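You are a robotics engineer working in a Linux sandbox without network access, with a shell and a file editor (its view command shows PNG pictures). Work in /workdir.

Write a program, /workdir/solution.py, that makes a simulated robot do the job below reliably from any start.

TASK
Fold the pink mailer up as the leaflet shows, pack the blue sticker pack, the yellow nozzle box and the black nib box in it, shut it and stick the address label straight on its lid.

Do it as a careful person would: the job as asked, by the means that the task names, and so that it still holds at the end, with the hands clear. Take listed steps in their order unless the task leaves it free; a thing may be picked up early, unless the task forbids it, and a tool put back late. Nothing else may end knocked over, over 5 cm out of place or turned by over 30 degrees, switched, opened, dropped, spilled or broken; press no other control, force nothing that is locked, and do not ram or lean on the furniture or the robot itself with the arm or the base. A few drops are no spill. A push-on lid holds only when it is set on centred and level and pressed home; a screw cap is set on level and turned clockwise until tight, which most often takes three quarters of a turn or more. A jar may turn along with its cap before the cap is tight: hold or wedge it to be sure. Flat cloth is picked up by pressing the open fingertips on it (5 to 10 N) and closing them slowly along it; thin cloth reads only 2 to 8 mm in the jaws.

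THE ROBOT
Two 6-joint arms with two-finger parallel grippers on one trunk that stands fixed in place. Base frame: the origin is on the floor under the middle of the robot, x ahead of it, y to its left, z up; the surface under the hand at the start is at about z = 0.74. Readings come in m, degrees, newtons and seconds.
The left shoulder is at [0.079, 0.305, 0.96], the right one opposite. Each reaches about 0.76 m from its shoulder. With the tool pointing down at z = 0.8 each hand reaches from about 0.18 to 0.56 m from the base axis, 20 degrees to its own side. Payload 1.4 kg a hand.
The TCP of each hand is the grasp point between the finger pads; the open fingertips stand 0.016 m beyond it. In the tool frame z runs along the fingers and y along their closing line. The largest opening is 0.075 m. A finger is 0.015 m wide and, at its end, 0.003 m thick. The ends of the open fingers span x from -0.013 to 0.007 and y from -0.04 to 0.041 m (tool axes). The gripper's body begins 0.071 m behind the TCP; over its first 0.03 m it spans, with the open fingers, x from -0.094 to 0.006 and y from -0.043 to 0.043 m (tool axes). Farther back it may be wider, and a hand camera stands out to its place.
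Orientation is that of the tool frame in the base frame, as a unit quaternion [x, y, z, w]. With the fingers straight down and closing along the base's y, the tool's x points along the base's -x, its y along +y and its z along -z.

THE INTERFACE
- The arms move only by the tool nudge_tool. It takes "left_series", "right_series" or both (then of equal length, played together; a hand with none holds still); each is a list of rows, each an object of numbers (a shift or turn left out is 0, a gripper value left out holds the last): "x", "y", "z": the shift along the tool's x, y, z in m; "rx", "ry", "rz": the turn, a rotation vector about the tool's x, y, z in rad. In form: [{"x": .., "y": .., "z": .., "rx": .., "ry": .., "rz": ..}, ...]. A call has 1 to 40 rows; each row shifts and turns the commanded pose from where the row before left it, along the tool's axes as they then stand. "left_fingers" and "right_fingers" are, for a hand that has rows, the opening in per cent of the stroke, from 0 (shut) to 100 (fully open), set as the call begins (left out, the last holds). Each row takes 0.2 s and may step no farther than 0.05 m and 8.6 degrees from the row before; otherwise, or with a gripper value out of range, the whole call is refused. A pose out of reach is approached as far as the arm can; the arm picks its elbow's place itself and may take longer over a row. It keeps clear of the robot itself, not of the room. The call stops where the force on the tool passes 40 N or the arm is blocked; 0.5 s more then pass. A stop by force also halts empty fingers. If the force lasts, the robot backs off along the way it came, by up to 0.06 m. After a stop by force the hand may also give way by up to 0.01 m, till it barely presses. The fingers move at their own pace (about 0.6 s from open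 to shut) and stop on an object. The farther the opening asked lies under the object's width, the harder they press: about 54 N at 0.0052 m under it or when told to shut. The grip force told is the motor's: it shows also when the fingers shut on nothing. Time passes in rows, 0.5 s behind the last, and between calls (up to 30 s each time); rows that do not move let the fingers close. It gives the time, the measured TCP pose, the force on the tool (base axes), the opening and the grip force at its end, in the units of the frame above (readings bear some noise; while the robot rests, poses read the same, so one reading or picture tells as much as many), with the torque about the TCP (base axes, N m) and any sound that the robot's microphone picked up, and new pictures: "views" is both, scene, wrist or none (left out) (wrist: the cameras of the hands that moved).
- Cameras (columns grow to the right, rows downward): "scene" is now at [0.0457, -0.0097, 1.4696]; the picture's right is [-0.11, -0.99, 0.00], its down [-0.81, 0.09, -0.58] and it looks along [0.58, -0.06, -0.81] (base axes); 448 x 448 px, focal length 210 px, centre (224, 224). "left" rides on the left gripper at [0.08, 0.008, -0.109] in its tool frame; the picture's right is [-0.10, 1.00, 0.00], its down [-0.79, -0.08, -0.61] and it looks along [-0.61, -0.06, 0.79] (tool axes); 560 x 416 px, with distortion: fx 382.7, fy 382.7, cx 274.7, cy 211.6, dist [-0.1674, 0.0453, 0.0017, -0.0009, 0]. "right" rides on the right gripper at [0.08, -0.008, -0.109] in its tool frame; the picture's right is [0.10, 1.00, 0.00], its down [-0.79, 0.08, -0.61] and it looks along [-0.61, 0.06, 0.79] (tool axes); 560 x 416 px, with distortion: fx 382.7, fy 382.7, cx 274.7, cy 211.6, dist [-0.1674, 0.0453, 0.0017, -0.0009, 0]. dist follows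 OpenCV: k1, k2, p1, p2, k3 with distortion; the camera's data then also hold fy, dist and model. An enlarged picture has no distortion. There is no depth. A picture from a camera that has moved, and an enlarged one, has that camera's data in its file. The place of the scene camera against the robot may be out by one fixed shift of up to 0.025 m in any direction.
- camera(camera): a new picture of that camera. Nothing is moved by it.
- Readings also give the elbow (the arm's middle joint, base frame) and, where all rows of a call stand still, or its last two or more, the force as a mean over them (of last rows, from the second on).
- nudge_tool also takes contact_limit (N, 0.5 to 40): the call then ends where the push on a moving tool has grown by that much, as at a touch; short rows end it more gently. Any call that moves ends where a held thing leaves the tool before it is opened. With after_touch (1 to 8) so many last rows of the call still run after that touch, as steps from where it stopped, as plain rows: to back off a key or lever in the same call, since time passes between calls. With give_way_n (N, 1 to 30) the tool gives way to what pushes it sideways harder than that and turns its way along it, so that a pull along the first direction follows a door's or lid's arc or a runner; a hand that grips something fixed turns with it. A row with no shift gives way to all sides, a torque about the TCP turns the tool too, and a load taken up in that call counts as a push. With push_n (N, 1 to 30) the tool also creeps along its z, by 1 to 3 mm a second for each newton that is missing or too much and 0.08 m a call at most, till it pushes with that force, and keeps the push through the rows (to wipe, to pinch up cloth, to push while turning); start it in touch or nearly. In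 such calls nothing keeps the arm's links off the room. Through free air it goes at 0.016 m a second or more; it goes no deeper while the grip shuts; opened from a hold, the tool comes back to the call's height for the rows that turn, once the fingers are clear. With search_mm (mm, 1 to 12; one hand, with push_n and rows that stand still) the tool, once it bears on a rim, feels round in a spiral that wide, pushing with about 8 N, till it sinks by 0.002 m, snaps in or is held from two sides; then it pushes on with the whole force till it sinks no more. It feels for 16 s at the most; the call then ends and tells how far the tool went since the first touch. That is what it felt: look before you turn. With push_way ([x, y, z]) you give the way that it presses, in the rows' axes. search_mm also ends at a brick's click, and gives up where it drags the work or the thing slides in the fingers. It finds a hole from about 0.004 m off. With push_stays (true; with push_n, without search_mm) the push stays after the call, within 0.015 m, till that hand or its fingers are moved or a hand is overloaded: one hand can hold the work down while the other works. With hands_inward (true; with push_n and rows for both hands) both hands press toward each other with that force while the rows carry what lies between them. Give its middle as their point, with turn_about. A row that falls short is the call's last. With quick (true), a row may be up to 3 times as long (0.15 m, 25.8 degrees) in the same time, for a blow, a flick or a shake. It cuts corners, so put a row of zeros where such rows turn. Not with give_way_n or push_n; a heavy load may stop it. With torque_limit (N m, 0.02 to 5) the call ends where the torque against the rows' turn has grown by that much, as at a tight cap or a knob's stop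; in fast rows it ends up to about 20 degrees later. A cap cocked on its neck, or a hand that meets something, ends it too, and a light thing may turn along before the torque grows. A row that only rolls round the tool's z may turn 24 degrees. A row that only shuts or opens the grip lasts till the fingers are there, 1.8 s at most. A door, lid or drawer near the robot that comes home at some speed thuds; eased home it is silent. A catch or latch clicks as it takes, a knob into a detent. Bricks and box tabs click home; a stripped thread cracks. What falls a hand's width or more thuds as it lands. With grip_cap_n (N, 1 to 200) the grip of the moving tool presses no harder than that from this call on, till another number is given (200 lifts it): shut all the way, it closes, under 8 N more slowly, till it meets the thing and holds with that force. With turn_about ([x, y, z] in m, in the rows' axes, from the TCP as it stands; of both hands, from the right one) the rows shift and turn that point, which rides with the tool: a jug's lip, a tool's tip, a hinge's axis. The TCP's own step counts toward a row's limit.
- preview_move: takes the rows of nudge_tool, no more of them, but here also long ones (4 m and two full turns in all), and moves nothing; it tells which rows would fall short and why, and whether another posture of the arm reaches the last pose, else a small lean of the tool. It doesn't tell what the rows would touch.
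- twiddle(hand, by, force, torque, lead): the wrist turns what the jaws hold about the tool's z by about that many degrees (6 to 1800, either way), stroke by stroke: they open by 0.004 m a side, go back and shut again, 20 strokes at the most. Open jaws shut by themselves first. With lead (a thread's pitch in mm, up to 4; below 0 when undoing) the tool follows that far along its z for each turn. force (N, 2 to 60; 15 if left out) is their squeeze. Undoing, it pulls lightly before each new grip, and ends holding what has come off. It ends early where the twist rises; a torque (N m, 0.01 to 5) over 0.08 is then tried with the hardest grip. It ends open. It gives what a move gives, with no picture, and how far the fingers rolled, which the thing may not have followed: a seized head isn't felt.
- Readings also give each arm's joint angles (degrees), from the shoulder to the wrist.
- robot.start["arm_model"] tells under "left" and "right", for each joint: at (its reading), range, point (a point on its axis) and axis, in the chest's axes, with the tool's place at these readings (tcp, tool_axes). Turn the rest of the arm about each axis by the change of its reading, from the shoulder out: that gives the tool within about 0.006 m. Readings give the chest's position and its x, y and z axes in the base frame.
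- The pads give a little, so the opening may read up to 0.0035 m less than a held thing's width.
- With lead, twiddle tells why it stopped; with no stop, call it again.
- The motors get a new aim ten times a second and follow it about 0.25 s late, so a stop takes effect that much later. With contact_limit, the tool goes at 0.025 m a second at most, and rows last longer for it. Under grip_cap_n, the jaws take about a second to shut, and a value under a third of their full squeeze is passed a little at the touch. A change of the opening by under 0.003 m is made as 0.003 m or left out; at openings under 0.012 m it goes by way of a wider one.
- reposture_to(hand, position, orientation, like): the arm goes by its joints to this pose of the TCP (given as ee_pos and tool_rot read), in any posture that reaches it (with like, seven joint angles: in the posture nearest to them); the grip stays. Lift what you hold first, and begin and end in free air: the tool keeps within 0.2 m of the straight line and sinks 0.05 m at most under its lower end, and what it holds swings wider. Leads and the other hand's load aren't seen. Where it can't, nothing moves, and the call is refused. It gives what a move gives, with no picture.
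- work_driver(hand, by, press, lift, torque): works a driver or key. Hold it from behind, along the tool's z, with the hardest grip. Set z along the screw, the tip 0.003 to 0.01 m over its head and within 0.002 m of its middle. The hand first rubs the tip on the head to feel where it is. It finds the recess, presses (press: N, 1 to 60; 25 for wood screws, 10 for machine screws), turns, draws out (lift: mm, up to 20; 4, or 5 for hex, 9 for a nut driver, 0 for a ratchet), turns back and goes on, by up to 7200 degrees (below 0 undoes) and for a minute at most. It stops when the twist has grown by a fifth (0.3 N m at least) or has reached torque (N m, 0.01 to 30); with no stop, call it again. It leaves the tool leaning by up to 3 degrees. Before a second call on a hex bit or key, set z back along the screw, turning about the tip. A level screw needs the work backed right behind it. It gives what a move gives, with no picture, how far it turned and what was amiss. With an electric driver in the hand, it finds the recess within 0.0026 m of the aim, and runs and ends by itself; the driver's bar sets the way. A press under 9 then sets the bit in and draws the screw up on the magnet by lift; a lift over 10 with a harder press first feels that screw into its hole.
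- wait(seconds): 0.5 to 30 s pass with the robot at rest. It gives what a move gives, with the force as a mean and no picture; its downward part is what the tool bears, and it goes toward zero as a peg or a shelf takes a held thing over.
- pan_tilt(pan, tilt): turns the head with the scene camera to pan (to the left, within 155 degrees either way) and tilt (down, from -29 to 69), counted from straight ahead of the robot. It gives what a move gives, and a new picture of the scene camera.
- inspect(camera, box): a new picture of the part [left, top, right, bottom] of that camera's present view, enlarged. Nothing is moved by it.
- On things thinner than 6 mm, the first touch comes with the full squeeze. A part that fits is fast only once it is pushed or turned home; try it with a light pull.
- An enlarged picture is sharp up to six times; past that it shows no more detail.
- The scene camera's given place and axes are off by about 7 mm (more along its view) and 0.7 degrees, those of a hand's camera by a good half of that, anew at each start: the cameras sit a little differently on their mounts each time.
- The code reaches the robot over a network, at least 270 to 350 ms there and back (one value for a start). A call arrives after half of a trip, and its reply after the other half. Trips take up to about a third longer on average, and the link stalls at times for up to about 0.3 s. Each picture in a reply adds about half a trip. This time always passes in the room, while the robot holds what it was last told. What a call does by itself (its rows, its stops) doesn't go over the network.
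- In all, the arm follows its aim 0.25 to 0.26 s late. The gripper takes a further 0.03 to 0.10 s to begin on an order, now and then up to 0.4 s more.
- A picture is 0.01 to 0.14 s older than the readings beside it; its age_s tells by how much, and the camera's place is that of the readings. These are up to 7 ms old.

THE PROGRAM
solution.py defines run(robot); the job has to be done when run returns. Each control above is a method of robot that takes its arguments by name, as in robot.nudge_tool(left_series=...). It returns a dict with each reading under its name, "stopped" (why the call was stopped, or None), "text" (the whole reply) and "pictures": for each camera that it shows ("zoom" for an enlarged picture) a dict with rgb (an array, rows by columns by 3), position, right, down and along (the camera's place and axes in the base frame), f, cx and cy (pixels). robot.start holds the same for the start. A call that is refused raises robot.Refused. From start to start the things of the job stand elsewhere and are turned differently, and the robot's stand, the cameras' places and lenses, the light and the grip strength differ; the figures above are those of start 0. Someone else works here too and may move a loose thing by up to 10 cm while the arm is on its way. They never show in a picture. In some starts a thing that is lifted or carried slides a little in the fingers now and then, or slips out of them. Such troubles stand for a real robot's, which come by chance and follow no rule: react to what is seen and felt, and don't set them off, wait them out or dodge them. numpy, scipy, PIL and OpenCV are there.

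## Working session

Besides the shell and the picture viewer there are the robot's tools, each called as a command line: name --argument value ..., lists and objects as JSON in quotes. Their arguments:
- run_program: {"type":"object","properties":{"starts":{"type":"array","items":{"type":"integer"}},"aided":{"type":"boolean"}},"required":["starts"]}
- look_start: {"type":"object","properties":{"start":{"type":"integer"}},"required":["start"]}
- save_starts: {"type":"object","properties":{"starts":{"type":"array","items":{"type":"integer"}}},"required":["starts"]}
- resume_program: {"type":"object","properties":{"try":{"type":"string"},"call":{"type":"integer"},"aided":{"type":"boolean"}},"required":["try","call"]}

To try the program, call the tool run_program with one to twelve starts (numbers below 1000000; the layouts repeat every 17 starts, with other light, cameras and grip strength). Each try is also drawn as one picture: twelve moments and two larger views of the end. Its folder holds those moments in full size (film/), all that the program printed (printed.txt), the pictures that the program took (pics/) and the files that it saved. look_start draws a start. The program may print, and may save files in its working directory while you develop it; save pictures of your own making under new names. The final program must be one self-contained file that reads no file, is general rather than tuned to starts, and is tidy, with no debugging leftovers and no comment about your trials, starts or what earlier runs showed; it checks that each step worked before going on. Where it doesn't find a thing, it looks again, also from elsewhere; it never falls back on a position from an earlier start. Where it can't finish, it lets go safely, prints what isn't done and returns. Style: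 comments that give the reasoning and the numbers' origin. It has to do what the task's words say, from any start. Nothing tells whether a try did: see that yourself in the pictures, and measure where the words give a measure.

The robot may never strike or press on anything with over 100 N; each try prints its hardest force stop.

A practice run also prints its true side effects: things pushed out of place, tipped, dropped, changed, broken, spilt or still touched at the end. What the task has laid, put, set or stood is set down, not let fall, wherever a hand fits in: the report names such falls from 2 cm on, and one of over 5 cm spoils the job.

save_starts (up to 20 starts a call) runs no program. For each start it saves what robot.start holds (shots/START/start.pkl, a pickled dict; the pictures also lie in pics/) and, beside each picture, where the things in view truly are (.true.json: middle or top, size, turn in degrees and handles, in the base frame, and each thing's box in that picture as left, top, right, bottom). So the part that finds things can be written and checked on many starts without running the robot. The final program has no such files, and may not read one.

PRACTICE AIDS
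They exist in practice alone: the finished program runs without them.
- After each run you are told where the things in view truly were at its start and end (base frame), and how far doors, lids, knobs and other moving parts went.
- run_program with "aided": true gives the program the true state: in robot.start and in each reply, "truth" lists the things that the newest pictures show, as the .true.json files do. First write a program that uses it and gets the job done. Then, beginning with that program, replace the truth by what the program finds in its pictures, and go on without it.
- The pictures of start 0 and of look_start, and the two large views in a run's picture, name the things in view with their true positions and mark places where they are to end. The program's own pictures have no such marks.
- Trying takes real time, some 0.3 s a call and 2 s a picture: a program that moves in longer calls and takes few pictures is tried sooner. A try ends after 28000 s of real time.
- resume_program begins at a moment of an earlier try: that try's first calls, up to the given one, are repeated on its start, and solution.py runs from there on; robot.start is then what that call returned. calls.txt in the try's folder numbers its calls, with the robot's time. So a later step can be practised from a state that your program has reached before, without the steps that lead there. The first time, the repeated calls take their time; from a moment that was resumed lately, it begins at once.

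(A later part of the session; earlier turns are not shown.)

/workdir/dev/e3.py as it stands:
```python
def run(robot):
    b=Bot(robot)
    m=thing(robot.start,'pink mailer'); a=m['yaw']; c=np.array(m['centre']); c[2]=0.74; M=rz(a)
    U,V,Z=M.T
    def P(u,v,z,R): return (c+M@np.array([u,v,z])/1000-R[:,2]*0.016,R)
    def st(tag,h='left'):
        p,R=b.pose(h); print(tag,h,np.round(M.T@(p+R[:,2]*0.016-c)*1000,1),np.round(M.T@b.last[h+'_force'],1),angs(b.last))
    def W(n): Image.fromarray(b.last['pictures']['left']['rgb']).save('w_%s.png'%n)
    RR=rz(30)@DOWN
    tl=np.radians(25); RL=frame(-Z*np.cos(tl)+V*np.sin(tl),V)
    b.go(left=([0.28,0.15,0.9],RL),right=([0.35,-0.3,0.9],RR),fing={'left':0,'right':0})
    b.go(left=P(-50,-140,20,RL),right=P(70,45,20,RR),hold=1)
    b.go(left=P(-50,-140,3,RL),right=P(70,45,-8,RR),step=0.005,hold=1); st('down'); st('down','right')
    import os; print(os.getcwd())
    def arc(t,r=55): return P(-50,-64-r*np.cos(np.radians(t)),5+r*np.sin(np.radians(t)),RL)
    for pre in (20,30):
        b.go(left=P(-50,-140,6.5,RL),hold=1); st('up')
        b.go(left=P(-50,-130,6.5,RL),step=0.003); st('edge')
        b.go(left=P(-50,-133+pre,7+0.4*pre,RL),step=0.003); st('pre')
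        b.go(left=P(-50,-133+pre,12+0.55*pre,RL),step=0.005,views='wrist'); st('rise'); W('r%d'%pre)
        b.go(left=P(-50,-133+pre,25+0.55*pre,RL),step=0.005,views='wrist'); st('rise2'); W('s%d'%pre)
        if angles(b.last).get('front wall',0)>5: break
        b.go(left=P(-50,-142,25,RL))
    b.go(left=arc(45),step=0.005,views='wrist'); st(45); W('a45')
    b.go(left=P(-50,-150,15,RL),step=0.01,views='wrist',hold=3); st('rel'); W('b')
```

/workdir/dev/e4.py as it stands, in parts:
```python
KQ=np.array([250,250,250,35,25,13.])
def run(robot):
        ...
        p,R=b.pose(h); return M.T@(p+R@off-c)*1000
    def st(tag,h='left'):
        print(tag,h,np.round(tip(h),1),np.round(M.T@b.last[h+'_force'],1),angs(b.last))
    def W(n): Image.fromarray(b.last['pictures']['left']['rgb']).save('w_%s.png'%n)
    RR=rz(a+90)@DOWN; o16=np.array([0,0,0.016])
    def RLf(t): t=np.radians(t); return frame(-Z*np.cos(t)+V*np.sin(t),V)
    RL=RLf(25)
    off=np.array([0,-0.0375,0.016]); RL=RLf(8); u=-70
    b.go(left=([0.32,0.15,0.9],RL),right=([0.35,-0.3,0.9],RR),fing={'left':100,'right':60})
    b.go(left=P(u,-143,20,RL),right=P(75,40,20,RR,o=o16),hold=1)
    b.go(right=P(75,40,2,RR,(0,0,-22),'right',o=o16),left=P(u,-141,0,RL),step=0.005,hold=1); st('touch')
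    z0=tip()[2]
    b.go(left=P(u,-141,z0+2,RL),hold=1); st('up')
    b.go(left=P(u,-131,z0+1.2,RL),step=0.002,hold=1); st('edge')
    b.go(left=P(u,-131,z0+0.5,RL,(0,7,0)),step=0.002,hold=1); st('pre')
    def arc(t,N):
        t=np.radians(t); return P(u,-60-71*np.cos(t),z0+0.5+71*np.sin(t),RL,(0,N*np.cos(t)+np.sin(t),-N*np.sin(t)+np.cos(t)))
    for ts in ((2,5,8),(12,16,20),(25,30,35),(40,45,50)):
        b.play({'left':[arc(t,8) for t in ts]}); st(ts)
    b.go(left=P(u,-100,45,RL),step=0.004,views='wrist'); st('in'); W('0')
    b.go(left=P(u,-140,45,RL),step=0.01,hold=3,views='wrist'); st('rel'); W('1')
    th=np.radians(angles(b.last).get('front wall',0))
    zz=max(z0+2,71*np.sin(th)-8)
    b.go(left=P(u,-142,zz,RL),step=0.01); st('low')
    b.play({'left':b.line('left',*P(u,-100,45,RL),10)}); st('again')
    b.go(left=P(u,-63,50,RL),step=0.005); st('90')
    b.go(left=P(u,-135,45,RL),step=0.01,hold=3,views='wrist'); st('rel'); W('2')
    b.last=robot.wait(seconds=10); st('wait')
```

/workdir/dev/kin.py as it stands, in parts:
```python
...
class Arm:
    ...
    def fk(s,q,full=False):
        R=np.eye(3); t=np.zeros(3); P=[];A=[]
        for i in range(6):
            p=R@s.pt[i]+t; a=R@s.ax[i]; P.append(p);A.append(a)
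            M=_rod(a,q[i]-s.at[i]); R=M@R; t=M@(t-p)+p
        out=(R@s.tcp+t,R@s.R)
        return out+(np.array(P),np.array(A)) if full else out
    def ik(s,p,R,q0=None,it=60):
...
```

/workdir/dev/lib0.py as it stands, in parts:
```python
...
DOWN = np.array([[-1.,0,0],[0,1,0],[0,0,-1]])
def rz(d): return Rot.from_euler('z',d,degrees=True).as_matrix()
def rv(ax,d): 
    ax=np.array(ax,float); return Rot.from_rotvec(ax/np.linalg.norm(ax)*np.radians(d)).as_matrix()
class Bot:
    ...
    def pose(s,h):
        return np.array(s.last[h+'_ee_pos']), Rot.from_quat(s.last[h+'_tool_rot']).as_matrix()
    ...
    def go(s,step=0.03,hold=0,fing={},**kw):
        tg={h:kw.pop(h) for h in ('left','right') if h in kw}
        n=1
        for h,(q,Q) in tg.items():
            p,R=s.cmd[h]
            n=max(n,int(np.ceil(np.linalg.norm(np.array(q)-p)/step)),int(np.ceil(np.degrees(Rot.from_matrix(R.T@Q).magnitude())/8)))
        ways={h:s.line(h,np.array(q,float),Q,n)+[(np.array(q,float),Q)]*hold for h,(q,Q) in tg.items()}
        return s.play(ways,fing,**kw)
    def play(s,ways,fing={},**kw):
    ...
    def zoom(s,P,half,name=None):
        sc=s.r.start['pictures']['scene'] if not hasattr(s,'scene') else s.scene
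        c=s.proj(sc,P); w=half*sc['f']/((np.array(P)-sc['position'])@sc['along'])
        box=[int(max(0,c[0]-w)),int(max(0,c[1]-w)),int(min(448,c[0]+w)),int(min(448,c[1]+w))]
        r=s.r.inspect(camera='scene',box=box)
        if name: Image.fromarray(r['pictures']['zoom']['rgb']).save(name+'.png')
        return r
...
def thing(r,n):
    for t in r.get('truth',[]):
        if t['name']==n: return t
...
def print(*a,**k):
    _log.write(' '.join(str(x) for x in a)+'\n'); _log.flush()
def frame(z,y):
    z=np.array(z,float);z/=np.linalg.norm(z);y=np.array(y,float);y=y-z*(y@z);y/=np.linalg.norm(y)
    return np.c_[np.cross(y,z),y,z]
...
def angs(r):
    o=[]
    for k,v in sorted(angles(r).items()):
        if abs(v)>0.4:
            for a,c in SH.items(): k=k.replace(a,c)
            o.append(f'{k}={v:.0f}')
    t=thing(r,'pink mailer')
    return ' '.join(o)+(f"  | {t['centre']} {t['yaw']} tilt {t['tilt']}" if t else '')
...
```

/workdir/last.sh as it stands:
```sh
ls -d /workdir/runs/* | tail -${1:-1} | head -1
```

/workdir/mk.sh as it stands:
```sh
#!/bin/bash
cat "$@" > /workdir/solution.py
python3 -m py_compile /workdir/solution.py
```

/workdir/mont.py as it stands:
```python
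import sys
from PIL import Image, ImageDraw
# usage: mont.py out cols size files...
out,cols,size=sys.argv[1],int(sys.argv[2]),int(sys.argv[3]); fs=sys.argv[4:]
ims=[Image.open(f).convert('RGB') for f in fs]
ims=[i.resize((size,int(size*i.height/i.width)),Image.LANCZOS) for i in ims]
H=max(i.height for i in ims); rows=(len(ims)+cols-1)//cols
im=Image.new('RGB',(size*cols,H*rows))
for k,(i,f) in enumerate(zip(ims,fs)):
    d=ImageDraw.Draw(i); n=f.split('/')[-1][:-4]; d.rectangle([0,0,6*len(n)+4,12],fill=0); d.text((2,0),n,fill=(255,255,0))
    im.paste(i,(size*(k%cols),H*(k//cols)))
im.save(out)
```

View /workdir/pics/a.png

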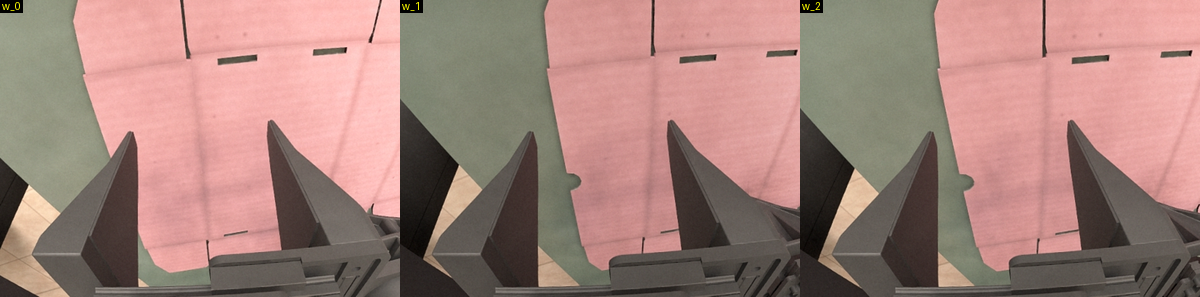

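```bash
cd /workdir; cat > dev/stiff.py <<'EOF'
import sys; sys.path.insert(0,'/workdir/dev')
from kin import *
import pickle
np.set_printoptions(precision=2,suppress=True,linewidth=200)
st=pickle.load(open('/workdir/shots/5/start.pkl','rb'))
D=[];T=[]
for d in sys.argv[1:]:
  REC=pickle.load(open(d+'/rec.pkl','rb'))
  for h in ('left','right'):
    A=Arm(st,h); prev=None
    for cmd,r in REC:
        qm=np.radians(r[h+'_joint angles'])[[0,1,3,4,5,6]]
        qm,_=A.ik(np.array(r[h+'_ee_pos']),Rot.from_quat(r[h+'_tool_rot']).as_matrix(),qm)
        qc,e=A.ik(*cmd[h],qm)
        x,Q,P,Ax=A.fk(qm,True)
        tau=np.cross(Ax,x-P)@np.array(r[h+'_force'])+Ax@np.array(r[h+'_wrist_torque'])
        if np.abs(qm-qc).max()>0.02 and (prev is None or np.abs(prev-qc).max()>1e-3):
            D.append(qm-qc);T.append(tau); print(h[0],np.degrees(qm-qc),tau)
        prev=qc
D=np.array(D);T=np.array(T)
print('K',(T*T).sum(0)/(D*T).sum(0),(D*T).sum(0)/(D*D).sum(0))
EOF
python3 dev/stiff.py runs/008_start5 runs/010_start5 runs/011_start5
```

```text
l [ 0.6  -0.21  0.16  1.99 -0.34  0.92] [ 1.99 -2.63  0.63  1.04 -0.1   0.18]
r [ 0.01 -0.89 -0.57  1.74 -0.4  -0.15] [ 0.24 -6.78 -3.82  0.1  -0.04 -0.04]
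l [ 0.09  0.14  0.02  3.34 -1.39  0.95] [ 0.59  1.31  2.2   1.13 -0.4   0.25]
l [ 0.17  0.26  0.31  2.86 -1.28  0.72] [ 0.4   0.56  0.53  0.24 -0.31  0.08]
l [ 0.14  0.38  0.45  2.13 -1.21  0.49] [ 0.45  1.32  0.81  0.07 -0.39  0.06]
l [ 0.52 -0.99  0.33  0.98  1.2  -0.13] [ 3.2  -7.08 -0.56  0.62  0.6   0.  ]
l [ 0.86 -0.64  0.4   2.45  0.07  0.62] [ 3.46 -4.92  0.73  1.23 -0.14  0.23]
l [ 0.81 -0.66  0.56  5.23 -1.74  1.17] [ 4.05 -4.6   0.85  1.36 -0.48  0.24]
r [-0.36 -1.47 -1.11  2.42 -2.55 -0.59] [ -2.08 -11.88  -5.38   0.83  -0.79  -0.08]
l [ 0.24  0.22  0.26  2.76 -1.6   1.28] [ 0.83  0.37  0.34  0.17 -0.39  0.06]
l [ 0.28  0.32  0.71  2.46 -1.86  1.15] [ 0.69  1.65  1.63  0.55 -0.59  0.2 ]
r [-0.22 -1.44 -0.9   2.29 -1.66 -0.43] [ -1.44 -10.15  -4.33   1.17  -0.52  -0.16]
K [270.88 428.93 287.42  20.37  18.27  12.64] [256.74 419.61 216.65  15.34  17.42   9.96]
```

```bash
cd /workdir
python3 - <<'EOF'
s=open('dev/e4.py').read()
s=s.replace('[250,250,250,35,25,13.]','[270,430,270,18,18,11.]')
s=s.replace("u=-70","u=-25; RR=rz(a+90+80)@DOWN")
s=s.replace("'right':60","'right':0").replace("P(75,40,","P(10,50,").replace("(0,0,-22)","(0,0,-28)")
s=s.replace("(0,7,0)","(0,9,0)").replace("arc(t,8)","arc(t,9)")
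open('dev/e4.py','w').write(s)
EOF
./mk.sh dev/kin.py dev/lib0.py dev/e4.py
```

```text
(no output)
```

run_program --starts '[5]' --aided true

```text
start 5: the program ran to its end; ended at 45 s after 17 calls; force stops 0; side effects: mo box is still touched; picture: runs/012_start5/film.png
truly, at the start (base frame, m): pink mailer middle [0.411, -0.052, 0.741], turned -107.0 degrees; blue sticker pack middle [0.557, -0.517, 0.756], turned -114.0 degrees; pink mailer inside top [0.415, -0.053, 0.743], turned -107.0 degrees; yellow nozzle box middle [0.635, -0.552, 0.756], turned -114.0 degrees; black nib box middle [0.479, -0.483, 0.756], turned -114.0 degrees; address label middle [0.353, 0.298, 0.815], turned -78.0 degrees; label feeder middle [0.39, 0.306, 0.777], turned -78.0 degrees; pink mailer left inner wall middle [0.474, 0.155, 0.741], turned to 0.0 degrees (shut 90.0, open 0.0); pink mailer left front ear middle [0.355, 0.1, 0.741], turned to -0.0 degrees (shut 90.0, open 0.0); pink mailer left wall top middle [0.463, 0.119, 0.741], turned to 0.0 degrees (shut 90.0, open 0.0); pink mailer left outer wall middle [0.452, 0.081, 0.741], turned to 0.0 degrees (shut 90.0, open 0.0); order goods board middle [0.557, -0.517, 0.744], turned -114.0 degrees; pink mailer right inner wall middle [0.348, -0.258, 0.741], turned to 0.0 degrees (shut 90.0, open 0.0); pink mailer front wall middle [0.316, -0.023, 0.741], turned to 0.0 degrees (shut 90.0, open 0.0)
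truly, at the end (base frame, m): pink mailer middle [0.411, -0.052, 0.741], turned -107.0 degrees; blue sticker pack middle [0.557, -0.517, 0.756], turned -114.0 degrees; pink mailer inside top [0.415, -0.053, 0.743], turned -107.0 degrees; yellow nozzle box middle [0.635, -0.552, 0.756], turned -114.0 degrees; black nib box middle [0.479, -0.483, 0.756], turned -114.0 degrees; address label middle [0.353, 0.298, 0.815], turned -78.0 degrees; pink mailer back wall middle [0.507, -0.081, 0.742], turned to 0.0 degrees (shut 90.0, open 0.0); pink mailer front wall middle [0.316, -0.023, 0.742], turned to -0.0 degrees (shut 90.0, open 0.0); pink mailer left front ear middle [0.355, 0.1, 0.742], turned to 0.0 degrees (shut 90.0, open 0.0); pink mailer right back ear middle [0.468, -0.204, 0.742], turned to 0.0 degrees (shut 90.0, open 0.0); pink mailer right outer wall middle [0.371, -0.185, 0.742], turned to 0.1 degrees (shut 90.0, open 0.0); pink mailer left back ear middle [0.543, 0.043, 0.742], turned to 0.0 degrees (shut 90.0, open 0.0); pink mailer lid middle [0.6, -0.109, 0.742], turned to -0.0 degrees (shut 90.0, open 0.0); pink mailer left outer wall middle [0.452, 0.081, 0.742], turned to 0.0 degrees (shut 90.0, open 0.0); pink mailer right front ear middle [0.28, -0.146, 0.742], turned to 0.0 degrees (shut 90.0, open 0.0); pink mailer right wall top middle [0.36, -0.222, 0.742], turned to -0.0 degrees (shut 90.0, open 0.0)
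truly, parts that move: pink mailer left inner wall turns from 90 (shut) to 0 (open) degrees: 0 at the start, 0 to 0 on the way, 0 at the end; pink mailer left front ear turns from 90 (shut) to 0 (open) degrees: -0 at the start, -0 to -0 on the way, 0 at the end; pink mailer left wall top turns from 90 (shut) to 0 (open) degrees: 0 at the start, 0 to 0 on the way, -0 at the end; pink mailer left outer wall turns from 90 (shut) to 0 (open) degrees: 0 at the start, 0 to 0.6 on the way, 0 at the end; pink mailer right inner wall turns from 90 (shut) to 0 (open) degrees: 0 at the start, 0 to 0 on the way, 0 at the end; pink mailer front wall turns from 90 (shut) to 0 (open) degrees: 0 at the start, 0 to 13.6 on the way, -0 at the end; pink mailer right wall top turns from 90 (shut) to 0 (open) degrees: 0 at the start, 0 to 0 on the way, -0 at the end; pink mailer right outer wall turns from 90 (shut) to 0 (open) degrees: 0 at the start, 0 to 0.7 on the way, 0.1 at the end
```

```bash
cd /workdir; d=$(./last.sh); cut -c1-200 $d/log.txt; python3 mont.py pics/a.png 3 400 $d/w_*.png
```

```text
touch left [ -24.1 -142.1    2.9] [-1.1 -3.9  7.6]   | [0.411, -0.052, 0.741] -107.0 tilt 0
up left [ -24.1 -141.9    4.1] [-0.3 -1.  -1.5]   | [0.411, -0.052, 0.741] -107.0 tilt 0
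edge left [ -23.8 -131.9    3.4] [-1.2 -2.8  1. ]   | [0.411, -0.052, 0.741] -107.0 tilt 0
pre left [ -24.1 -128.3    4.6] [-1.7 -8.5 -0.1] fwall=0  | [0.411, -0.052, 0.741] -107.0 tilt 0
(2, 5, 8) left [ -23.8 -127.7   12. ] [ 0.  -6.3 -3.2] fwall=6  | [0.411, -0.052, 0.742] -107.0 tilt 0
(12, 16, 20) left [ -24.2 -125.9   25.4] [-1.6 -6.8 -3. ] bwall=2 fwall=12  | [0.411, -0.052, 0.744] -107.0 tilt 2
  !! left hand out of reach, approached as far as the arm can: row 3 (row 3: the arm would meet the other arm; short by 0.004 m and 0.0 degrees)
(25, 30, 35) left [ -24.4 -124.1   35.9] [ -3.7 -10.2  -2. ] bwall=4 fwall=14 Lout=1 Rout=1  | [0.412, -0.052, 0.746] -107.0 tilt 4
  !! left hand out of reach, approached as far as the arm can: row 1 (row 1: the arm would meet the other arm; short by 0.039 m and 7.0 degrees)
(40, 45, 50) left [ -24.4 -124.    35.9] [-2.5 -8.8 -1.8] bwall=4 fwall=14 Lout=1 Rout=1  | [0.412, -0.052, 0.746] -107.0 tilt 4
  !! left hand out of reach, approached as far as the arm can: row 1 (row 1: the arm would meet the other arm; short by 0.003 m and 0.0 degrees)
in left [ -24.4 -124.    35.9] [-2.3 -8.9 -0.7] bwall=4 fwall=14 Lout=1 Rout=1  | [0.412, -0.052, 0.746] -107.0 tilt 4
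rel left [ -17.4 -110.1   44. ] [ 1.2  1.8 -1.2]   | [0.411, -0.052, 0.741] -107.0 tilt 0
low left [ -15.6 -107.3    7.1] [-1.5 -2.6  3.5]   | [0.411, -0.052, 0.741] -107.0 tilt 0
  !! left hand out of reach, approached as far as the arm can: row 8 (row 8: the arm would meet the other arm; short by 0.006 m and 0.0 degrees)
again left [-15.6 -80.8  36.1] [-1.5 -2.2  0.8]   | [0.411, -0.052, 0.741] -107.0 tilt 0
  !! left hand out of reach, approached as far as the arm can: row 1 (row 1: the arm would meet the other arm; short by 0.004 m and 2.0 degrees)
90 left [-15.5 -80.7  36.1] [-1.8 -2.3  0.4]   | [0.411, -0.052, 0.741] -107.0 tilt 0
rel left [ -26.4 -132.5   45.1] [ 1.3  2.1 -1.1]   | [0.411, -0.052, 0.741] -107.0 tilt 0
wait left [ -26.3 -132.6   45.3] [ 1.5  1.3 -0.2]   | [0.411, -0.052, 0.741] -107.0 tilt 0
```

View /workdir/pics/a.png

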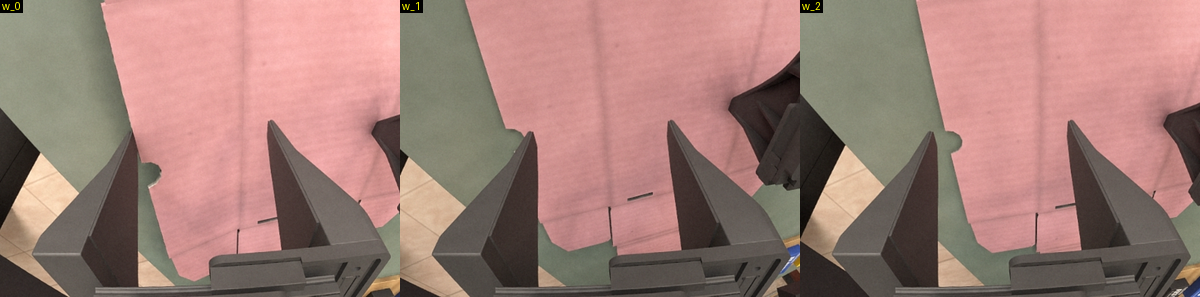

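```bash
cd /workdir
python3 - <<'EOF'
s=open('dev/e4.py').read()
s=s.replace("u=-25; RR=rz(a+90+80)@DOWN","u=-55; RR=rv(V,30)@rz(a+90)@DOWN; RL=rv(V,-12)@RL; off=np.array([0.004,-0.0375,0.016])")
s=s.replace("P(10,50,","P(75,0,")
s=s.replace("""    b.last=robot.wait(seconds=10); st('wait')""","""    b.last=robot.wait(seconds=5); st('wait')""")
open('dev/e4.py','w').write(s)
EOF
./mk.sh dev/kin.py dev/lib0.py dev/e4.py
```

```text
(no output)
```

run_program --starts '[5]' --aided true

```text
start 5: the program ran to its end; ended at 45 s after 17 calls; force stops 0; side effects: mo box is still touched; picture: runs/013_start5/film.png
truly, at the start (base frame, m): pink mailer middle [0.411, -0.052, 0.741], turned -107.0 degrees; blue sticker pack middle [0.557, -0.517, 0.756], turned -114.0 degrees; pink mailer inside top [0.415, -0.053, 0.743], turned -107.0 degrees; yellow nozzle box middle [0.635, -0.552, 0.756], turned -114.0 degrees; black nib box middle [0.479, -0.483, 0.756], turned -114.0 degrees; address label middle [0.353, 0.298, 0.815], turned -78.0 degrees; label feeder middle [0.39, 0.306, 0.777], turned -78.0 degrees; pink mailer left inner wall middle [0.474, 0.155, 0.741], turned to 0.0 degrees (shut 90.0, open 0.0); pink mailer left front ear middle [0.355, 0.1, 0.741], turned to -0.0 degrees (shut 90.0, open 0.0); pink mailer left wall top middle [0.463, 0.119, 0.741], turned to 0.0 degrees (shut 90.0, open 0.0); pink mailer left outer wall middle [0.452, 0.081, 0.741], turned to 0.0 degrees (shut 90.0, open 0.0); order goods board middle [0.557, -0.517, 0.744], turned -114.0 degrees; pink mailer right inner wall middle [0.348, -0.258, 0.741], turned to 0.0 degrees (shut 90.0, open 0.0); pink mailer front wall middle [0.316, -0.023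, 0.741], turned to 0.0 degrees (shut 90.0, open 0.0)
truly, at the end (base frame, m): pink mailer middle [0.418, -0.05, 0.741], turned -110.0 degrees; blue sticker pack middle [0.557, -0.517, 0.756], turned -114.0 degrees; pink mailer inside top [0.422, -0.051, 0.743], turned -110.0 degrees; yellow nozzle box middle [0.635, -0.552, 0.756], turned -114.0 degrees; address label middle [0.353, 0.298, 0.815], turned -78.0 degrees; pink mailer right outer wall middle [0.37, -0.18, 0.742], turned to 0.0 degrees (shut 90.0, open 0.0); pink mailer front wall middle [0.325, -0.015, 0.742], turned to 0.0 degrees (shut 90.0, open 0.0); pink mailer right wall top middle [0.356, -0.217, 0.742], turned to -0.0 degrees (shut 90.0, open 0.0); pink mailer left front ear middle [0.371, 0.105, 0.742], turned to -0.0 degrees (shut 90.0, open 0.0); pink mailer right front ear middle [0.281, -0.137, 0.742], turned to 0.0 degrees (shut 90.0, open 0.0); pink mailer right back ear middle [0.466, -0.205, 0.742], turned to 0.0 degrees (shut 90.0, open 0.0); pink mailer right inner wall middle [0.343, -0.253, 0.742], turned to -0.0 degrees (shut 90.0, open 0.0); pink mailer back wall middle [0.512, -0.085, 0.742], turned to 0.0 degrees (shut 90.0, open 0.0); pink mailer left outer wall middle [0.466, 0.08, 0.742], turned to 0.1 degrees (shut 90.0, open 0.0); pink mailer left wall top middle [0.48, 0.117, 0.742], turned to -0.0 degrees (shut 90.0, open 0.0); pink mailer right lid wing middle [0.563, -0.23, 0.741], turned to 0.0 degrees (shut 90.0, open 0.0)
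truly, parts that move: pink mailer left inner wall turns from 90 (shut) to 0 (open) degrees: 0 at the start, 0 to 0 on the way, 0 at the end; pink mailer left front ear turns from 90 (shut) to 0 (open) degrees: -0 at the start, -0 to -0 on the way, -0 at the end; pink mailer left wall top turns from 90 (shut) to 0 (open) degrees: 0 at the start, 0 to 0 on the way, -0 at the end; pink mailer left outer wall turns from 90 (shut) to 0 (open) degrees: 0 at the start, 0 to 0.1 on the way, 0.1 at the end; pink mailer right inner wall turns from 90 (shut) to 0 (open) degrees: 0 at the start, 0 to 0 on the way, -0 at the end; pink mailer front wall turns from 90 (shut) to 0 (open) degrees: 0 at the start, 0 to 0.1 on the way, 0 at the end; pink mailer right wall top turns from 90 (shut) to 0 (open) degrees: 0 at the start, 0 to 0 on the way, -0 at the end; pink mailer right outer wall turns from 90 (shut) to 0 (open) degrees: 0 at the start, 0 to 0 on the way, 0 at the end
```

```bash
cd /workdir; d=$(./last.sh); cut -c1-200 $d/log.txt; python3 mont.py pics/a.png 3 400 $d/w_*.png
```

```text
touch left [ -55.6 -142.6    2. ] [-1.6 -3.7  9.9]   | [0.411, -0.052, 0.741] -107.0 tilt 0
up left [ -55.3 -141.9    2.9] [1.  0.1 0.8]   | [0.411, -0.051, 0.741] -107.0 tilt 0
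edge left [ -54.8 -134.8    2.3] [-0.5 -3.7  3. ]   | [0.411, -0.051, 0.741] -107.0 tilt 0
pre left [ -54.4 -120.3    4.2] [-1.  -6.5  0.4]   | [0.418, -0.051, 0.741] -110.0 tilt 0
(2, 5, 8) left [-49.3 -98.   16.3] [ 1.6  0.1 -1. ]   | [0.418, -0.051, 0.741] -110.0 tilt 0
(12, 16, 20) left [-47.9 -92.   29.8] [-0.6  0.1 -1.1]   | [0.418, -0.05, 0.741] -110.0 tilt 0
(25, 30, 35) left [-50.4 -87.2  45.1] [ 1.2  0.9 -3.1]   | [0.418, -0.05, 0.741] -110.0 tilt 0
(40, 45, 50) left [-52.3 -81.   57. ] [-0.8 -2.  -0.4]   | [0.418, -0.05, 0.741] -110.0 tilt 0
in left [-56.3 -99.4  44.2] [-1.2 -5.1 -0.5]   | [0.418, -0.05, 0.741] -110.0 tilt 0
rel left [ -56.1 -141.9   42.5] [ 1.2  2.7 -1.6]   | [0.418, -0.05, 0.741] -110.0 tilt 0
low left [ -54.5 -143.5    3.1] [-0.8  0.5  0.6]   | [0.418, -0.05, 0.741] -110.0 tilt 0
again left [ -55.1 -100.4   44.1] [-1.3 -4.7  0.2]   | [0.418, -0.05, 0.741] -110.0 tilt 0
90 left [-55.6 -62.8  50.3] [-2.1 -3.7  0.6]   | [0.418, -0.05, 0.741] -110.0 tilt 0
rel left [ -55.3 -135.6   44. ] [ 2.1  2.4 -0.4]   | [0.418, -0.05, 0.741] -110.0 tilt 0
wait left [ -55.4 -135.7   44. ] [ 0.9  2.1 -1. ]   | [0.418, -0.05, 0.741] -110.0 tilt 0
```

View /workdir/pics/a.png

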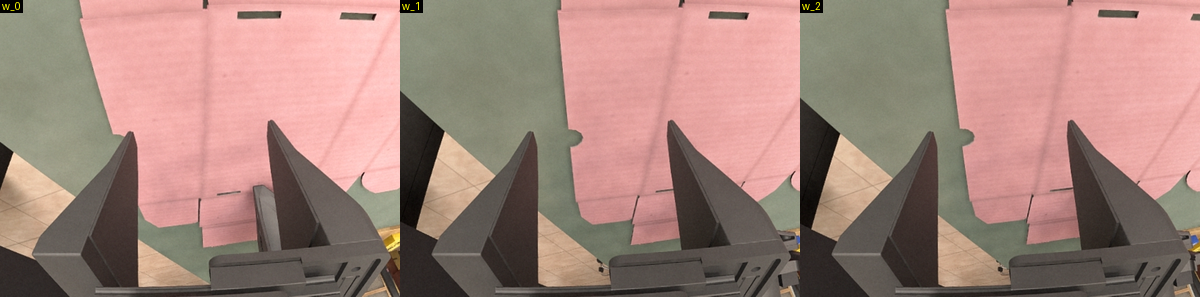

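```bash
cd /workdir
cat > dev/lib1.py <<'EOF'
import os
START=int(os.getcwd().split('start')[-1].split('_')[0]) if 'start' in os.getcwd() else 0
KQ=np.array([270,430,270,18,18,11.])
U,V,Z=np.eye(3)
def A3(*a): return np.array(a,float)
class X(Bot):
    """experiment helper: everything in mailer frame, mm"""
    def __init__(s,robot):
        super().__init__(robot); s.A={h:Arm(robot.start,h) for h in ('left','right')}
        s.o={'left':A3(0,0,16),'right':A3(0,0,16)}; s.locate(); s.n=0
    def locate(s):
        m=thing(s.last,'pink mailer')
        if m: s.c=np.array(m['centre']); s.c[2]=0.74; s.M=rz(m['yaw'])
    def q(s,h): return np.radians(s.last[h+'_joint angles'])[[0,1,3,4,5,6]]
    def P(s,h,x,R,F=None):
        R=s.M@R; x=s.c+s.M@np.array(x,float)/1000; p=x-R@s.o[h]/1000
        if F is None: return (p,R)
        q,e=s.A[h].ik(p,R,s.q(h)); _,_,Pt,Ax=s.A[h].fk(q,True)
        if e>1e-3: print('  IK fail',h,e,np.degrees(q).round())
        return s.A[h].fk(q+np.cross(Ax,x-Pt)@(s.M@np.array(F,float))/KQ)
    def tip(s,h):
        p,R=s.pose(h); return s.M.T@(p+R@s.o[h]/1000-s.c)*1000
    def st(s,tag,h): print(f"[{len(REC)}] {tag}",h[0],np.round(s.tip(h),1),np.round(s.M.T@s.last[h+'_force'],1),angs(s.last))
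    def mv(s,h,x,R,F=None,**k): return s.go(**{h:s.P(h,x,R,F)},**k)
    def W(s,n,h): s.n+=1; Image.fromarray(s.last['pictures'][h]['rgb']).save('v_%02d_%s.png'%(s.n,n))
    def S(s,n,x=(0,0,30),half=0.2):
        s.n+=1; r=s.zoom(s.c+s.M@np.array(x)/1000,half,'v_%02d_%s'%(s.n,n)); print('   S',n,angs(r)); return r
    def press(s,h,x,R,N=25):
        s.mv(h,A3(x[0],x[1],20),R); s.mv(h,A3(x[0],x[1],3),R,(0,0,-N),step=0.006)
    def lift(s,h,E,d,L,R,top=50,N=9):
        """E edge point, d inward unit direction"""
        E=A3(*E,0); d=np.array(d,float)
        s.mv(h,E-8*d+20*Z,R); s.mv(h,E-7*d+2*Z,R,-8*Z,step=0.005,hold=1); s.st('touch',h); z0=s.tip(h)[2]+0.3
        s.mv(h,E+2*d+z0*Z,R,4*d-1.0*Z,step=0.003,hold=1); s.st('edge',h); e=s.tip(h); e[2]=z0
        s.mv(h,e+d,R,N*d-0.5*Z,step=0.005,hold=1); s.st('pre',h); e=s.tip(h); e[2]=z0
        def arc(t):
            t=np.radians(t); return s.P(h,e+L*(1-np.cos(t))*d+L*np.sin(t)*Z,R,(N*np.cos(t)+1.5*np.sin(t))*d+(-N*np.sin(t)+1.5*np.cos(t))*Z)
        for t in range(0,top,15):
            s.play({h:[arc(t+k) for k in (3,6,9,12,15)]}); s.st(t+15,h)
        return e
def tool(d,tilt,sign):
    """fingers lean by tilt toward d; tool y = sign*d"""
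    t=np.radians(tilt); d=np.array(d,float); return frame(-Z*np.cos(t)+d*np.sin(t),sign*d)
EOF
cat > dev/e5.py <<'EOF'
def run(robot):
    b=X(robot); k=(START//17)%3; h='left'
    D=tool(U,0,-1)
    b.go(left=([0.35,0.22,0.92],DOWN),right=([0.35,-0.3,0.9],DOWN),fing={'left':100,'right':0})
    if k==0:   # front wall
        b.o[h]=A3(2,-37.5,16); R=rv(V,-10)@tool(V,8,1); d=V; E=(-30,-135); L=71; hold=((-10,15),rv(V,35)@rv(U,-10)@D)
    elif k==1: # front ear
        b.o[h]=A3(0,37.5,16); R=tool(U,8,-1); d=U; E=(-159.5,-95); L=60; hold=((30,-95),rv(V,30)@D)
    else:
        b.o[h]=A3(0,37.5,16); R=tool(U,8,-1); d=U; E=(-249.4,0); L=146; hold=((-40,0),rv(V,20)@D)
    b.press('right',*hold,N=28); b.st('hold','right')
    e=b.lift(h,E,d,L,R,top=60 if k<2 else 30)
    b.S('up',(*E,30))
    x=b.tip(h); b.mv(h,x,R); b.st('relax',h)
    b.mv(h,A3(*E,x[2])-10*d,R,step=0.005,hold=3,views='wrist'); b.st('rel',h); b.W('rel',h)
    b.last=robot.wait(seconds=5); b.st('wait',h)
    b.S('end',(*E,30))
EOF
./mk.sh dev/kin.py dev/lib0.py dev/lib1.py dev/e5.py
```

```text
(no output)
```

run_program --starts '[5,22,39]' --aided true

```text
start 5: the program ran to its end; ended at 40 s after 16 calls; force stops 0; side effects: mo box is still touched; picture: runs/014_start5/film.png
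truly, at the start (base frame, m): pink mailer middle [0.411, -0.052, 0.741], turned -107.0 degrees; blue sticker pack middle [0.557, -0.517, 0.756], turned -114.0 degrees; pink mailer inside top [0.415, -0.053, 0.743], turned -107.0 degrees; yellow nozzle box middle [0.635, -0.552, 0.756], turned -114.0 degrees; black nib box middle [0.479, -0.483, 0.756], turned -114.0 degrees; address label middle [0.353, 0.298, 0.815], turned -78.0 degrees; label feeder middle [0.39, 0.306, 0.777], turned -78.0 degrees; pink mailer left inner wall middle [0.474, 0.155, 0.741], turned to 0.0 degrees (shut 90.0, open 0.0); pink mailer left front ear middle [0.355, 0.1, 0.741], turned to -0.0 degrees (shut 90.0, open 0.0); pink mailer left wall top middle [0.463, 0.119, 0.741], turned to 0.0 degrees (shut 90.0, open 0.0); pink mailer left outer wall middle [0.452, 0.081, 0.741], turned to 0.0 degrees (shut 90.0, open 0.0); order goods board middle [0.557, -0.517, 0.744], turned -114.0 degrees; pink mailer right inner wall middle [0.348, -0.258, 0.741], turned to 0.0 degrees (shut 90.0, open 0.0); pink mailer front wall middle [0.316, -0.023, 0.741], turned to 0.0 degrees (shut 90.0, open 0.0)
truly, at the end (base frame, m): pink mailer middle [0.411, -0.051, 0.741], turned -107.0 degrees; blue sticker pack middle [0.557, -0.517, 0.756], turned -114.0 degrees; pink mailer inside top [0.415, -0.052, 0.743], turned -107.0 degrees; pink mailer back wall middle [0.507, -0.08, 0.741], turned to 0.0 degrees (shut 90.0, open 0.0); pink mailer front wall middle [0.316, -0.022, 0.742], turned to 0.1 degrees (shut 90.0, open 0.0); pink mailer left front ear middle [0.355, 0.101, 0.742], turned to 0.0 degrees (shut 90.0, open 0.0); pink mailer right outer wall middle [0.371, -0.184, 0.741], turned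 to 0.0 degrees (shut 90.0, open 0.0); pink mailer right back ear middle [0.468, -0.203, 0.742], turned to 0.0 degrees (shut 90.0, open 0.0); pink mailer left outer wall middle [0.452, 0.082, 0.741], turned to 0.0 degrees (shut 90.0, open 0.0); pink mailer left back ear middle [0.543, 0.044, 0.742], turned to 0.0 degrees (shut 90.0, open 0.0); pink mailer right front ear middle [0.28, -0.146, 0.742], turned to 0.0 degrees (shut 90.0, open 0.0); pink mailer right wall top middle [0.36, -0.221, 0.742], turned to -0.0 degrees (shut 90.0, open 0.0); pink mailer lid middle [0.6, -0.108, 0.742], turned to -0.0 degrees (shut 90.0, open 0.0); pink mailer left wall top middle [0.463, 0.119, 0.742], turned to -0.0 degrees (shut 90.0, open 0.0); pink mailer right inner wall middle [0.348, -0.258, 0.742], turned to -0.0 degrees (shut 90.0, open 0.0); pink mailer right lid wing middle [0.566, -0.222, 0.742], turned to -0.0 degrees (shut 90.0, open 0.0)
truly, parts that move: pink mailer left inner wall turns from 90 (shut) to 0 (open) degrees: 0 at the start, 0 to 0 on the way, 0 at the end; pink mailer left front ear turns from 90 (shut) to 0 (open) degrees: -0 at the start, -0 to -0 on the way, 0 at the end; pink mailer left wall top turns from 90 (shut) to 0 (open) degrees: 0 at the start, 0 to 0 on the way, -0 at the end; pink mailer left outer wall turns from 90 (shut) to 0 (open) degrees: 0 at the start, 0 to 0 on the way, 0 at the end; pink mailer right inner wall turns from 90 (shut) to 0 (open) degrees: 0 at the start, 0 to 0 on the way, -0 at the end; pink mailer front wall turns from 90 (shut) to 0 (open) degrees: 0 at the start, 0 to 11.9 on the way, 0.1 at the end; pink mailer right wall top turns from 90 (shut) to 0 (open) degrees: 0 at the start, 0 to 0 on the way, -0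 at the end; pink mailer right outer wall turns from 90 (shut) to 0 (open) degrees: 0 at the start, 0 to 0 on the way, 0 at the end

start 22: the program ran to its end; ended at 37 s after 16 calls; force stops 1, the hardest at 46 N; side effects: mo box front is still touched; picture: runs/014_start22/film.png
truly, at the start (base frame, m): pink mailer middle [0.411, -0.051, 0.741], turned -107.0 degrees; blue sticker pack middle [0.557, -0.517, 0.756], turned -114.0 degrees; pink mailer inside top [0.415, -0.053, 0.743], turned -107.0 degrees; yellow nozzle box middle [0.635, -0.551, 0.756], turned -114.0 degrees; black nib box middle [0.479, -0.482, 0.756], turned -114.0 degrees; address label middle [0.353, 0.298, 0.815], turned -78.0 degrees; label feeder middle [0.39, 0.306, 0.777], turned -78.0 degrees; pink mailer left inner wall middle [0.474, 0.155, 0.741], turned to 0.0 degrees (shut 90.0, open 0.0); pink mailer left front ear middle [0.355, 0.1, 0.741], turned to -0.0 degrees (shut 90.0, open 0.0); pink mailer left wall top middle [0.463, 0.119, 0.741], turned to 0.0 degrees (shut 90.0, open 0.0); pink mailer left outer wall middle [0.452, 0.082, 0.741], turned to 0.0 degrees (shut 90.0, open 0.0); pink mailer right inner wall middle [0.348, -0.258, 0.741], turned to 0.0 degrees (shut 90.0, open 0.0); pink mailer front wall middle [0.316, -0.023, 0.741], turned to 0.0 degrees (shut 90.0, open 0.0)
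truly, at the end (base frame, m): pink mailer middle [0.41, -0.053, 0.742], turned -107.0 degrees; pink mailer inside top [0.414, -0.054, 0.743], turned -107.0 degrees; yellow nozzle box middle [0.635, -0.551, 0.756], turned -114.0 degrees; address label middle [0.353, 0.298, 0.815], turned -78.0 degrees; pink mailer front wall middle [0.315, -0.024, 0.741], turned to 0.0 degrees (shut 90.0, open 0.0); pink mailer left front ear middle [0.352, 0.096, 0.755], turned to 27.0 degrees (shut 90.0, open 0.0); pink mailer right front ear middle [0.279, -0.148, 0.742], turned to 0.1 degrees (shut 90.0, open 0.0); pink mailer left outer wall middle [0.45, 0.08, 0.742], turned to 0.0 degrees (shut 90.0, open 0.0); pink mailer left wall top middle [0.461, 0.118, 0.742], turned to -0.0 degrees (shut 90.0, open 0.0); pink mailer right outer wall middle [0.37, -0.186, 0.742], turned to 0.0 degrees (shut 90.0, open 0.0); pink mailer left inner wall middle [0.472, 0.154, 0.742], turned to -0.0 degrees (shut 90.0, open 0.0); pink mailer right wall top middle [0.359, -0.223, 0.742], turned to -0.0 degrees (shut 90.0, open 0.0); pink mailer right inner wall middle [0.348, -0.26, 0.742], turned to -0.0 degrees (shut 90.0, open 0.0); label feeder middle [0.39, 0.306, 0.777], turned -78.0 degrees; pink mailer back wall middle [0.505, -0.081, 0.742], turned to -0.0 degrees (shut 90.0, open 0.0); pink mailer left back ear middle [0.541, 0.042, 0.742], turned to 0.0 degrees (shut 90.0, open 0.0)
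truly, parts that move: pink mailer left inner wall turns from 90 (shut) to 0 (open) degrees: 0 at the start, 0 to 0 on the way, -0 at the end; pink mailer left front ear turns from 90 (shut) to 0 (open) degrees: -0 at the start, -0 to 58.2 on the way, 27 at the end; pink mailer left wall top turns from 90 (shut) to 0 (open) degrees: 0 at the start, 0 to 0 on the way, -0 at the end; pink mailer left outer wall turns from 90 (shut) to 0 (open) degrees: 0 at the start, 0 to 0 on the way, 0 at the end; pink mailer right inner wall turns from 90 (shut) to 0 (open) degrees: 0 at the start, 0 to 0 on the way, -0 at the end; pink mailer front wall turns from 90 (shut) to 0 (open) degrees: 0 at the start, 0 to 0 on the way, 0 at the end; pink mailer right wall top turns from 90 (shut) to 0 (open) degrees: 0 at the start, 0 to 0 on the way, -0 at the end; pink mailer right outer wall turns from 90 (shut) to 0 (open) degrees: 0 at the start, 0 to 0 on the way, 0 at the end

start 39: the program ran to its end; ended at 33 s after 14 calls; force stops 0; side effects: mo box is still touched; picture: runs/014_start39/film.png
truly, at the start (base frame, m): pink mailer middle [0.411, -0.051, 0.741], turned -107.0 degrees; blue sticker pack middle [0.557, -0.517, 0.756], turned -114.0 degrees; pink mailer inside top [0.415, -0.053, 0.743], turned -107.0 degrees; yellow nozzle box middle [0.635, -0.551, 0.756], turned -114.0 degrees; black nib box middle [0.479, -0.482, 0.756], turned -114.0 degrees; address label middle [0.353, 0.298, 0.815], turned -78.0 degrees; label feeder middle [0.39, 0.306, 0.777], turned -78.0 degrees; pink mailer left inner wall middle [0.474, 0.155, 0.741], turned to 0.0 degrees (shut 90.0, open 0.0); pink mailer left front ear middle [0.355, 0.1,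 0.741], turned to -0.0 degrees (shut 90.0, open 0.0); pink mailer left wall top middle [0.463, 0.119, 0.741], turned to 0.0 degrees (shut 90.0, open 0.0); pink mailer left outer wall middle [0.452, 0.082, 0.741], turned to 0.0 degrees (shut 90.0, open 0.0); pink mailer right inner wall middle [0.348, -0.258, 0.741], turned to 0.0 degrees (shut 90.0, open 0.0); pink mailer front wall middle [0.316, -0.023, 0.741], turned to 0.0 degrees (shut 90.0, open 0.0)
truly, at the end (base frame, m): pink mailer middle [0.411, -0.051, 0.741], turned -107.0 degrees; pink mailer inside top [0.415, -0.052, 0.743], turned -107.0 degrees; address label middle [0.353, 0.298, 0.815], turned -78.0 degrees; pink mailer left inner wall middle [0.474, 0.155, 0.747], turned to -1.7 degrees (shut 90.0, open 0.0); pink mailer front wall middle [0.316, -0.022, 0.741], turned to 0.0 degrees (shut 90.0, open 0.0); pink mailer left wall top middle [0.463, 0.119, 0.742], turned to 9.0 degrees (shut 90.0, open 0.0); pink mailer back wall middle [0.507, -0.08, 0.741], turned to 0.0 degrees (shut 90.0, open 0.0); pink mailer left outer wall middle [0.452, 0.082, 0.742], turned to 0.1 degrees (shut 90.0, open 0.0); pink mailer left front ear middle [0.355, 0.101, 0.742], turned to 0.0 degrees (shut 90.0, open 0.0); pink mailer left back ear middle [0.543, 0.043, 0.741], turned to 0.0 degrees (shut 90.0, open 0.0); pink mailer right outer wall middle [0.371, -0.184, 0.741], turned to 0.0 degrees (shut 90.0, open 0.0); label feeder middle [0.39, 0.306, 0.777], turned -78.0 degrees; pink mailer right front ear middle [0.28, -0.146, 0.742], turned to 0.0 degrees (shut 90.0, open 0.0); pink mailer right back ear middle [0.468, -0.203, 0.742], turned to 0.0 degrees (shut 90.0, open 0.0); pink mailer right wall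 top middle [0.359, -0.221, 0.742], turned to -0.0 degrees (shut 90.0, open 0.0); pink mailer lid middle [0.6, -0.109, 0.742], turned to -0.0 degrees (shut 90.0, open 0.0)
truly, parts that move: pink mailer left inner wall turns from 90 (shut) to 0 (open) degrees: 0 at the start, -1.7 to 15 on the way, -1.7 at the end; pink mailer left front ear turns from 90 (shut) to 0 (open) degrees: -0 at the start, -0 to -0 on the way, 0 at the end; pink mailer left wall top turns from 90 (shut) to 0 (open) degrees: 0 at the start, 0 to 33.9 on the way, 9 at the end; pink mailer left outer wall turns from 90 (shut) to 0 (open) degrees: 0 at the start, 0 to 6.6 on the way, 0.1 at the end; pink mailer right inner wall turns from 90 (shut) to 0 (open) degrees: 0 at the start, 0 to 0 on the way, 0 at the end; pink mailer front wall turns from 90 (shut) to 0 (open) degrees: 0 at the start, 0 to 0 on the way, 0 at the end; pink mailer right wall top turns from 90 (shut) to 0 (open) degrees: 0 at the start, 0 to 0 on the way, -0 at the end; pink mailer right outer wall turns from 90 (shut) to 0 (open) degrees: 0 at the start, 0 to 0 on the way, 0 at the end
```

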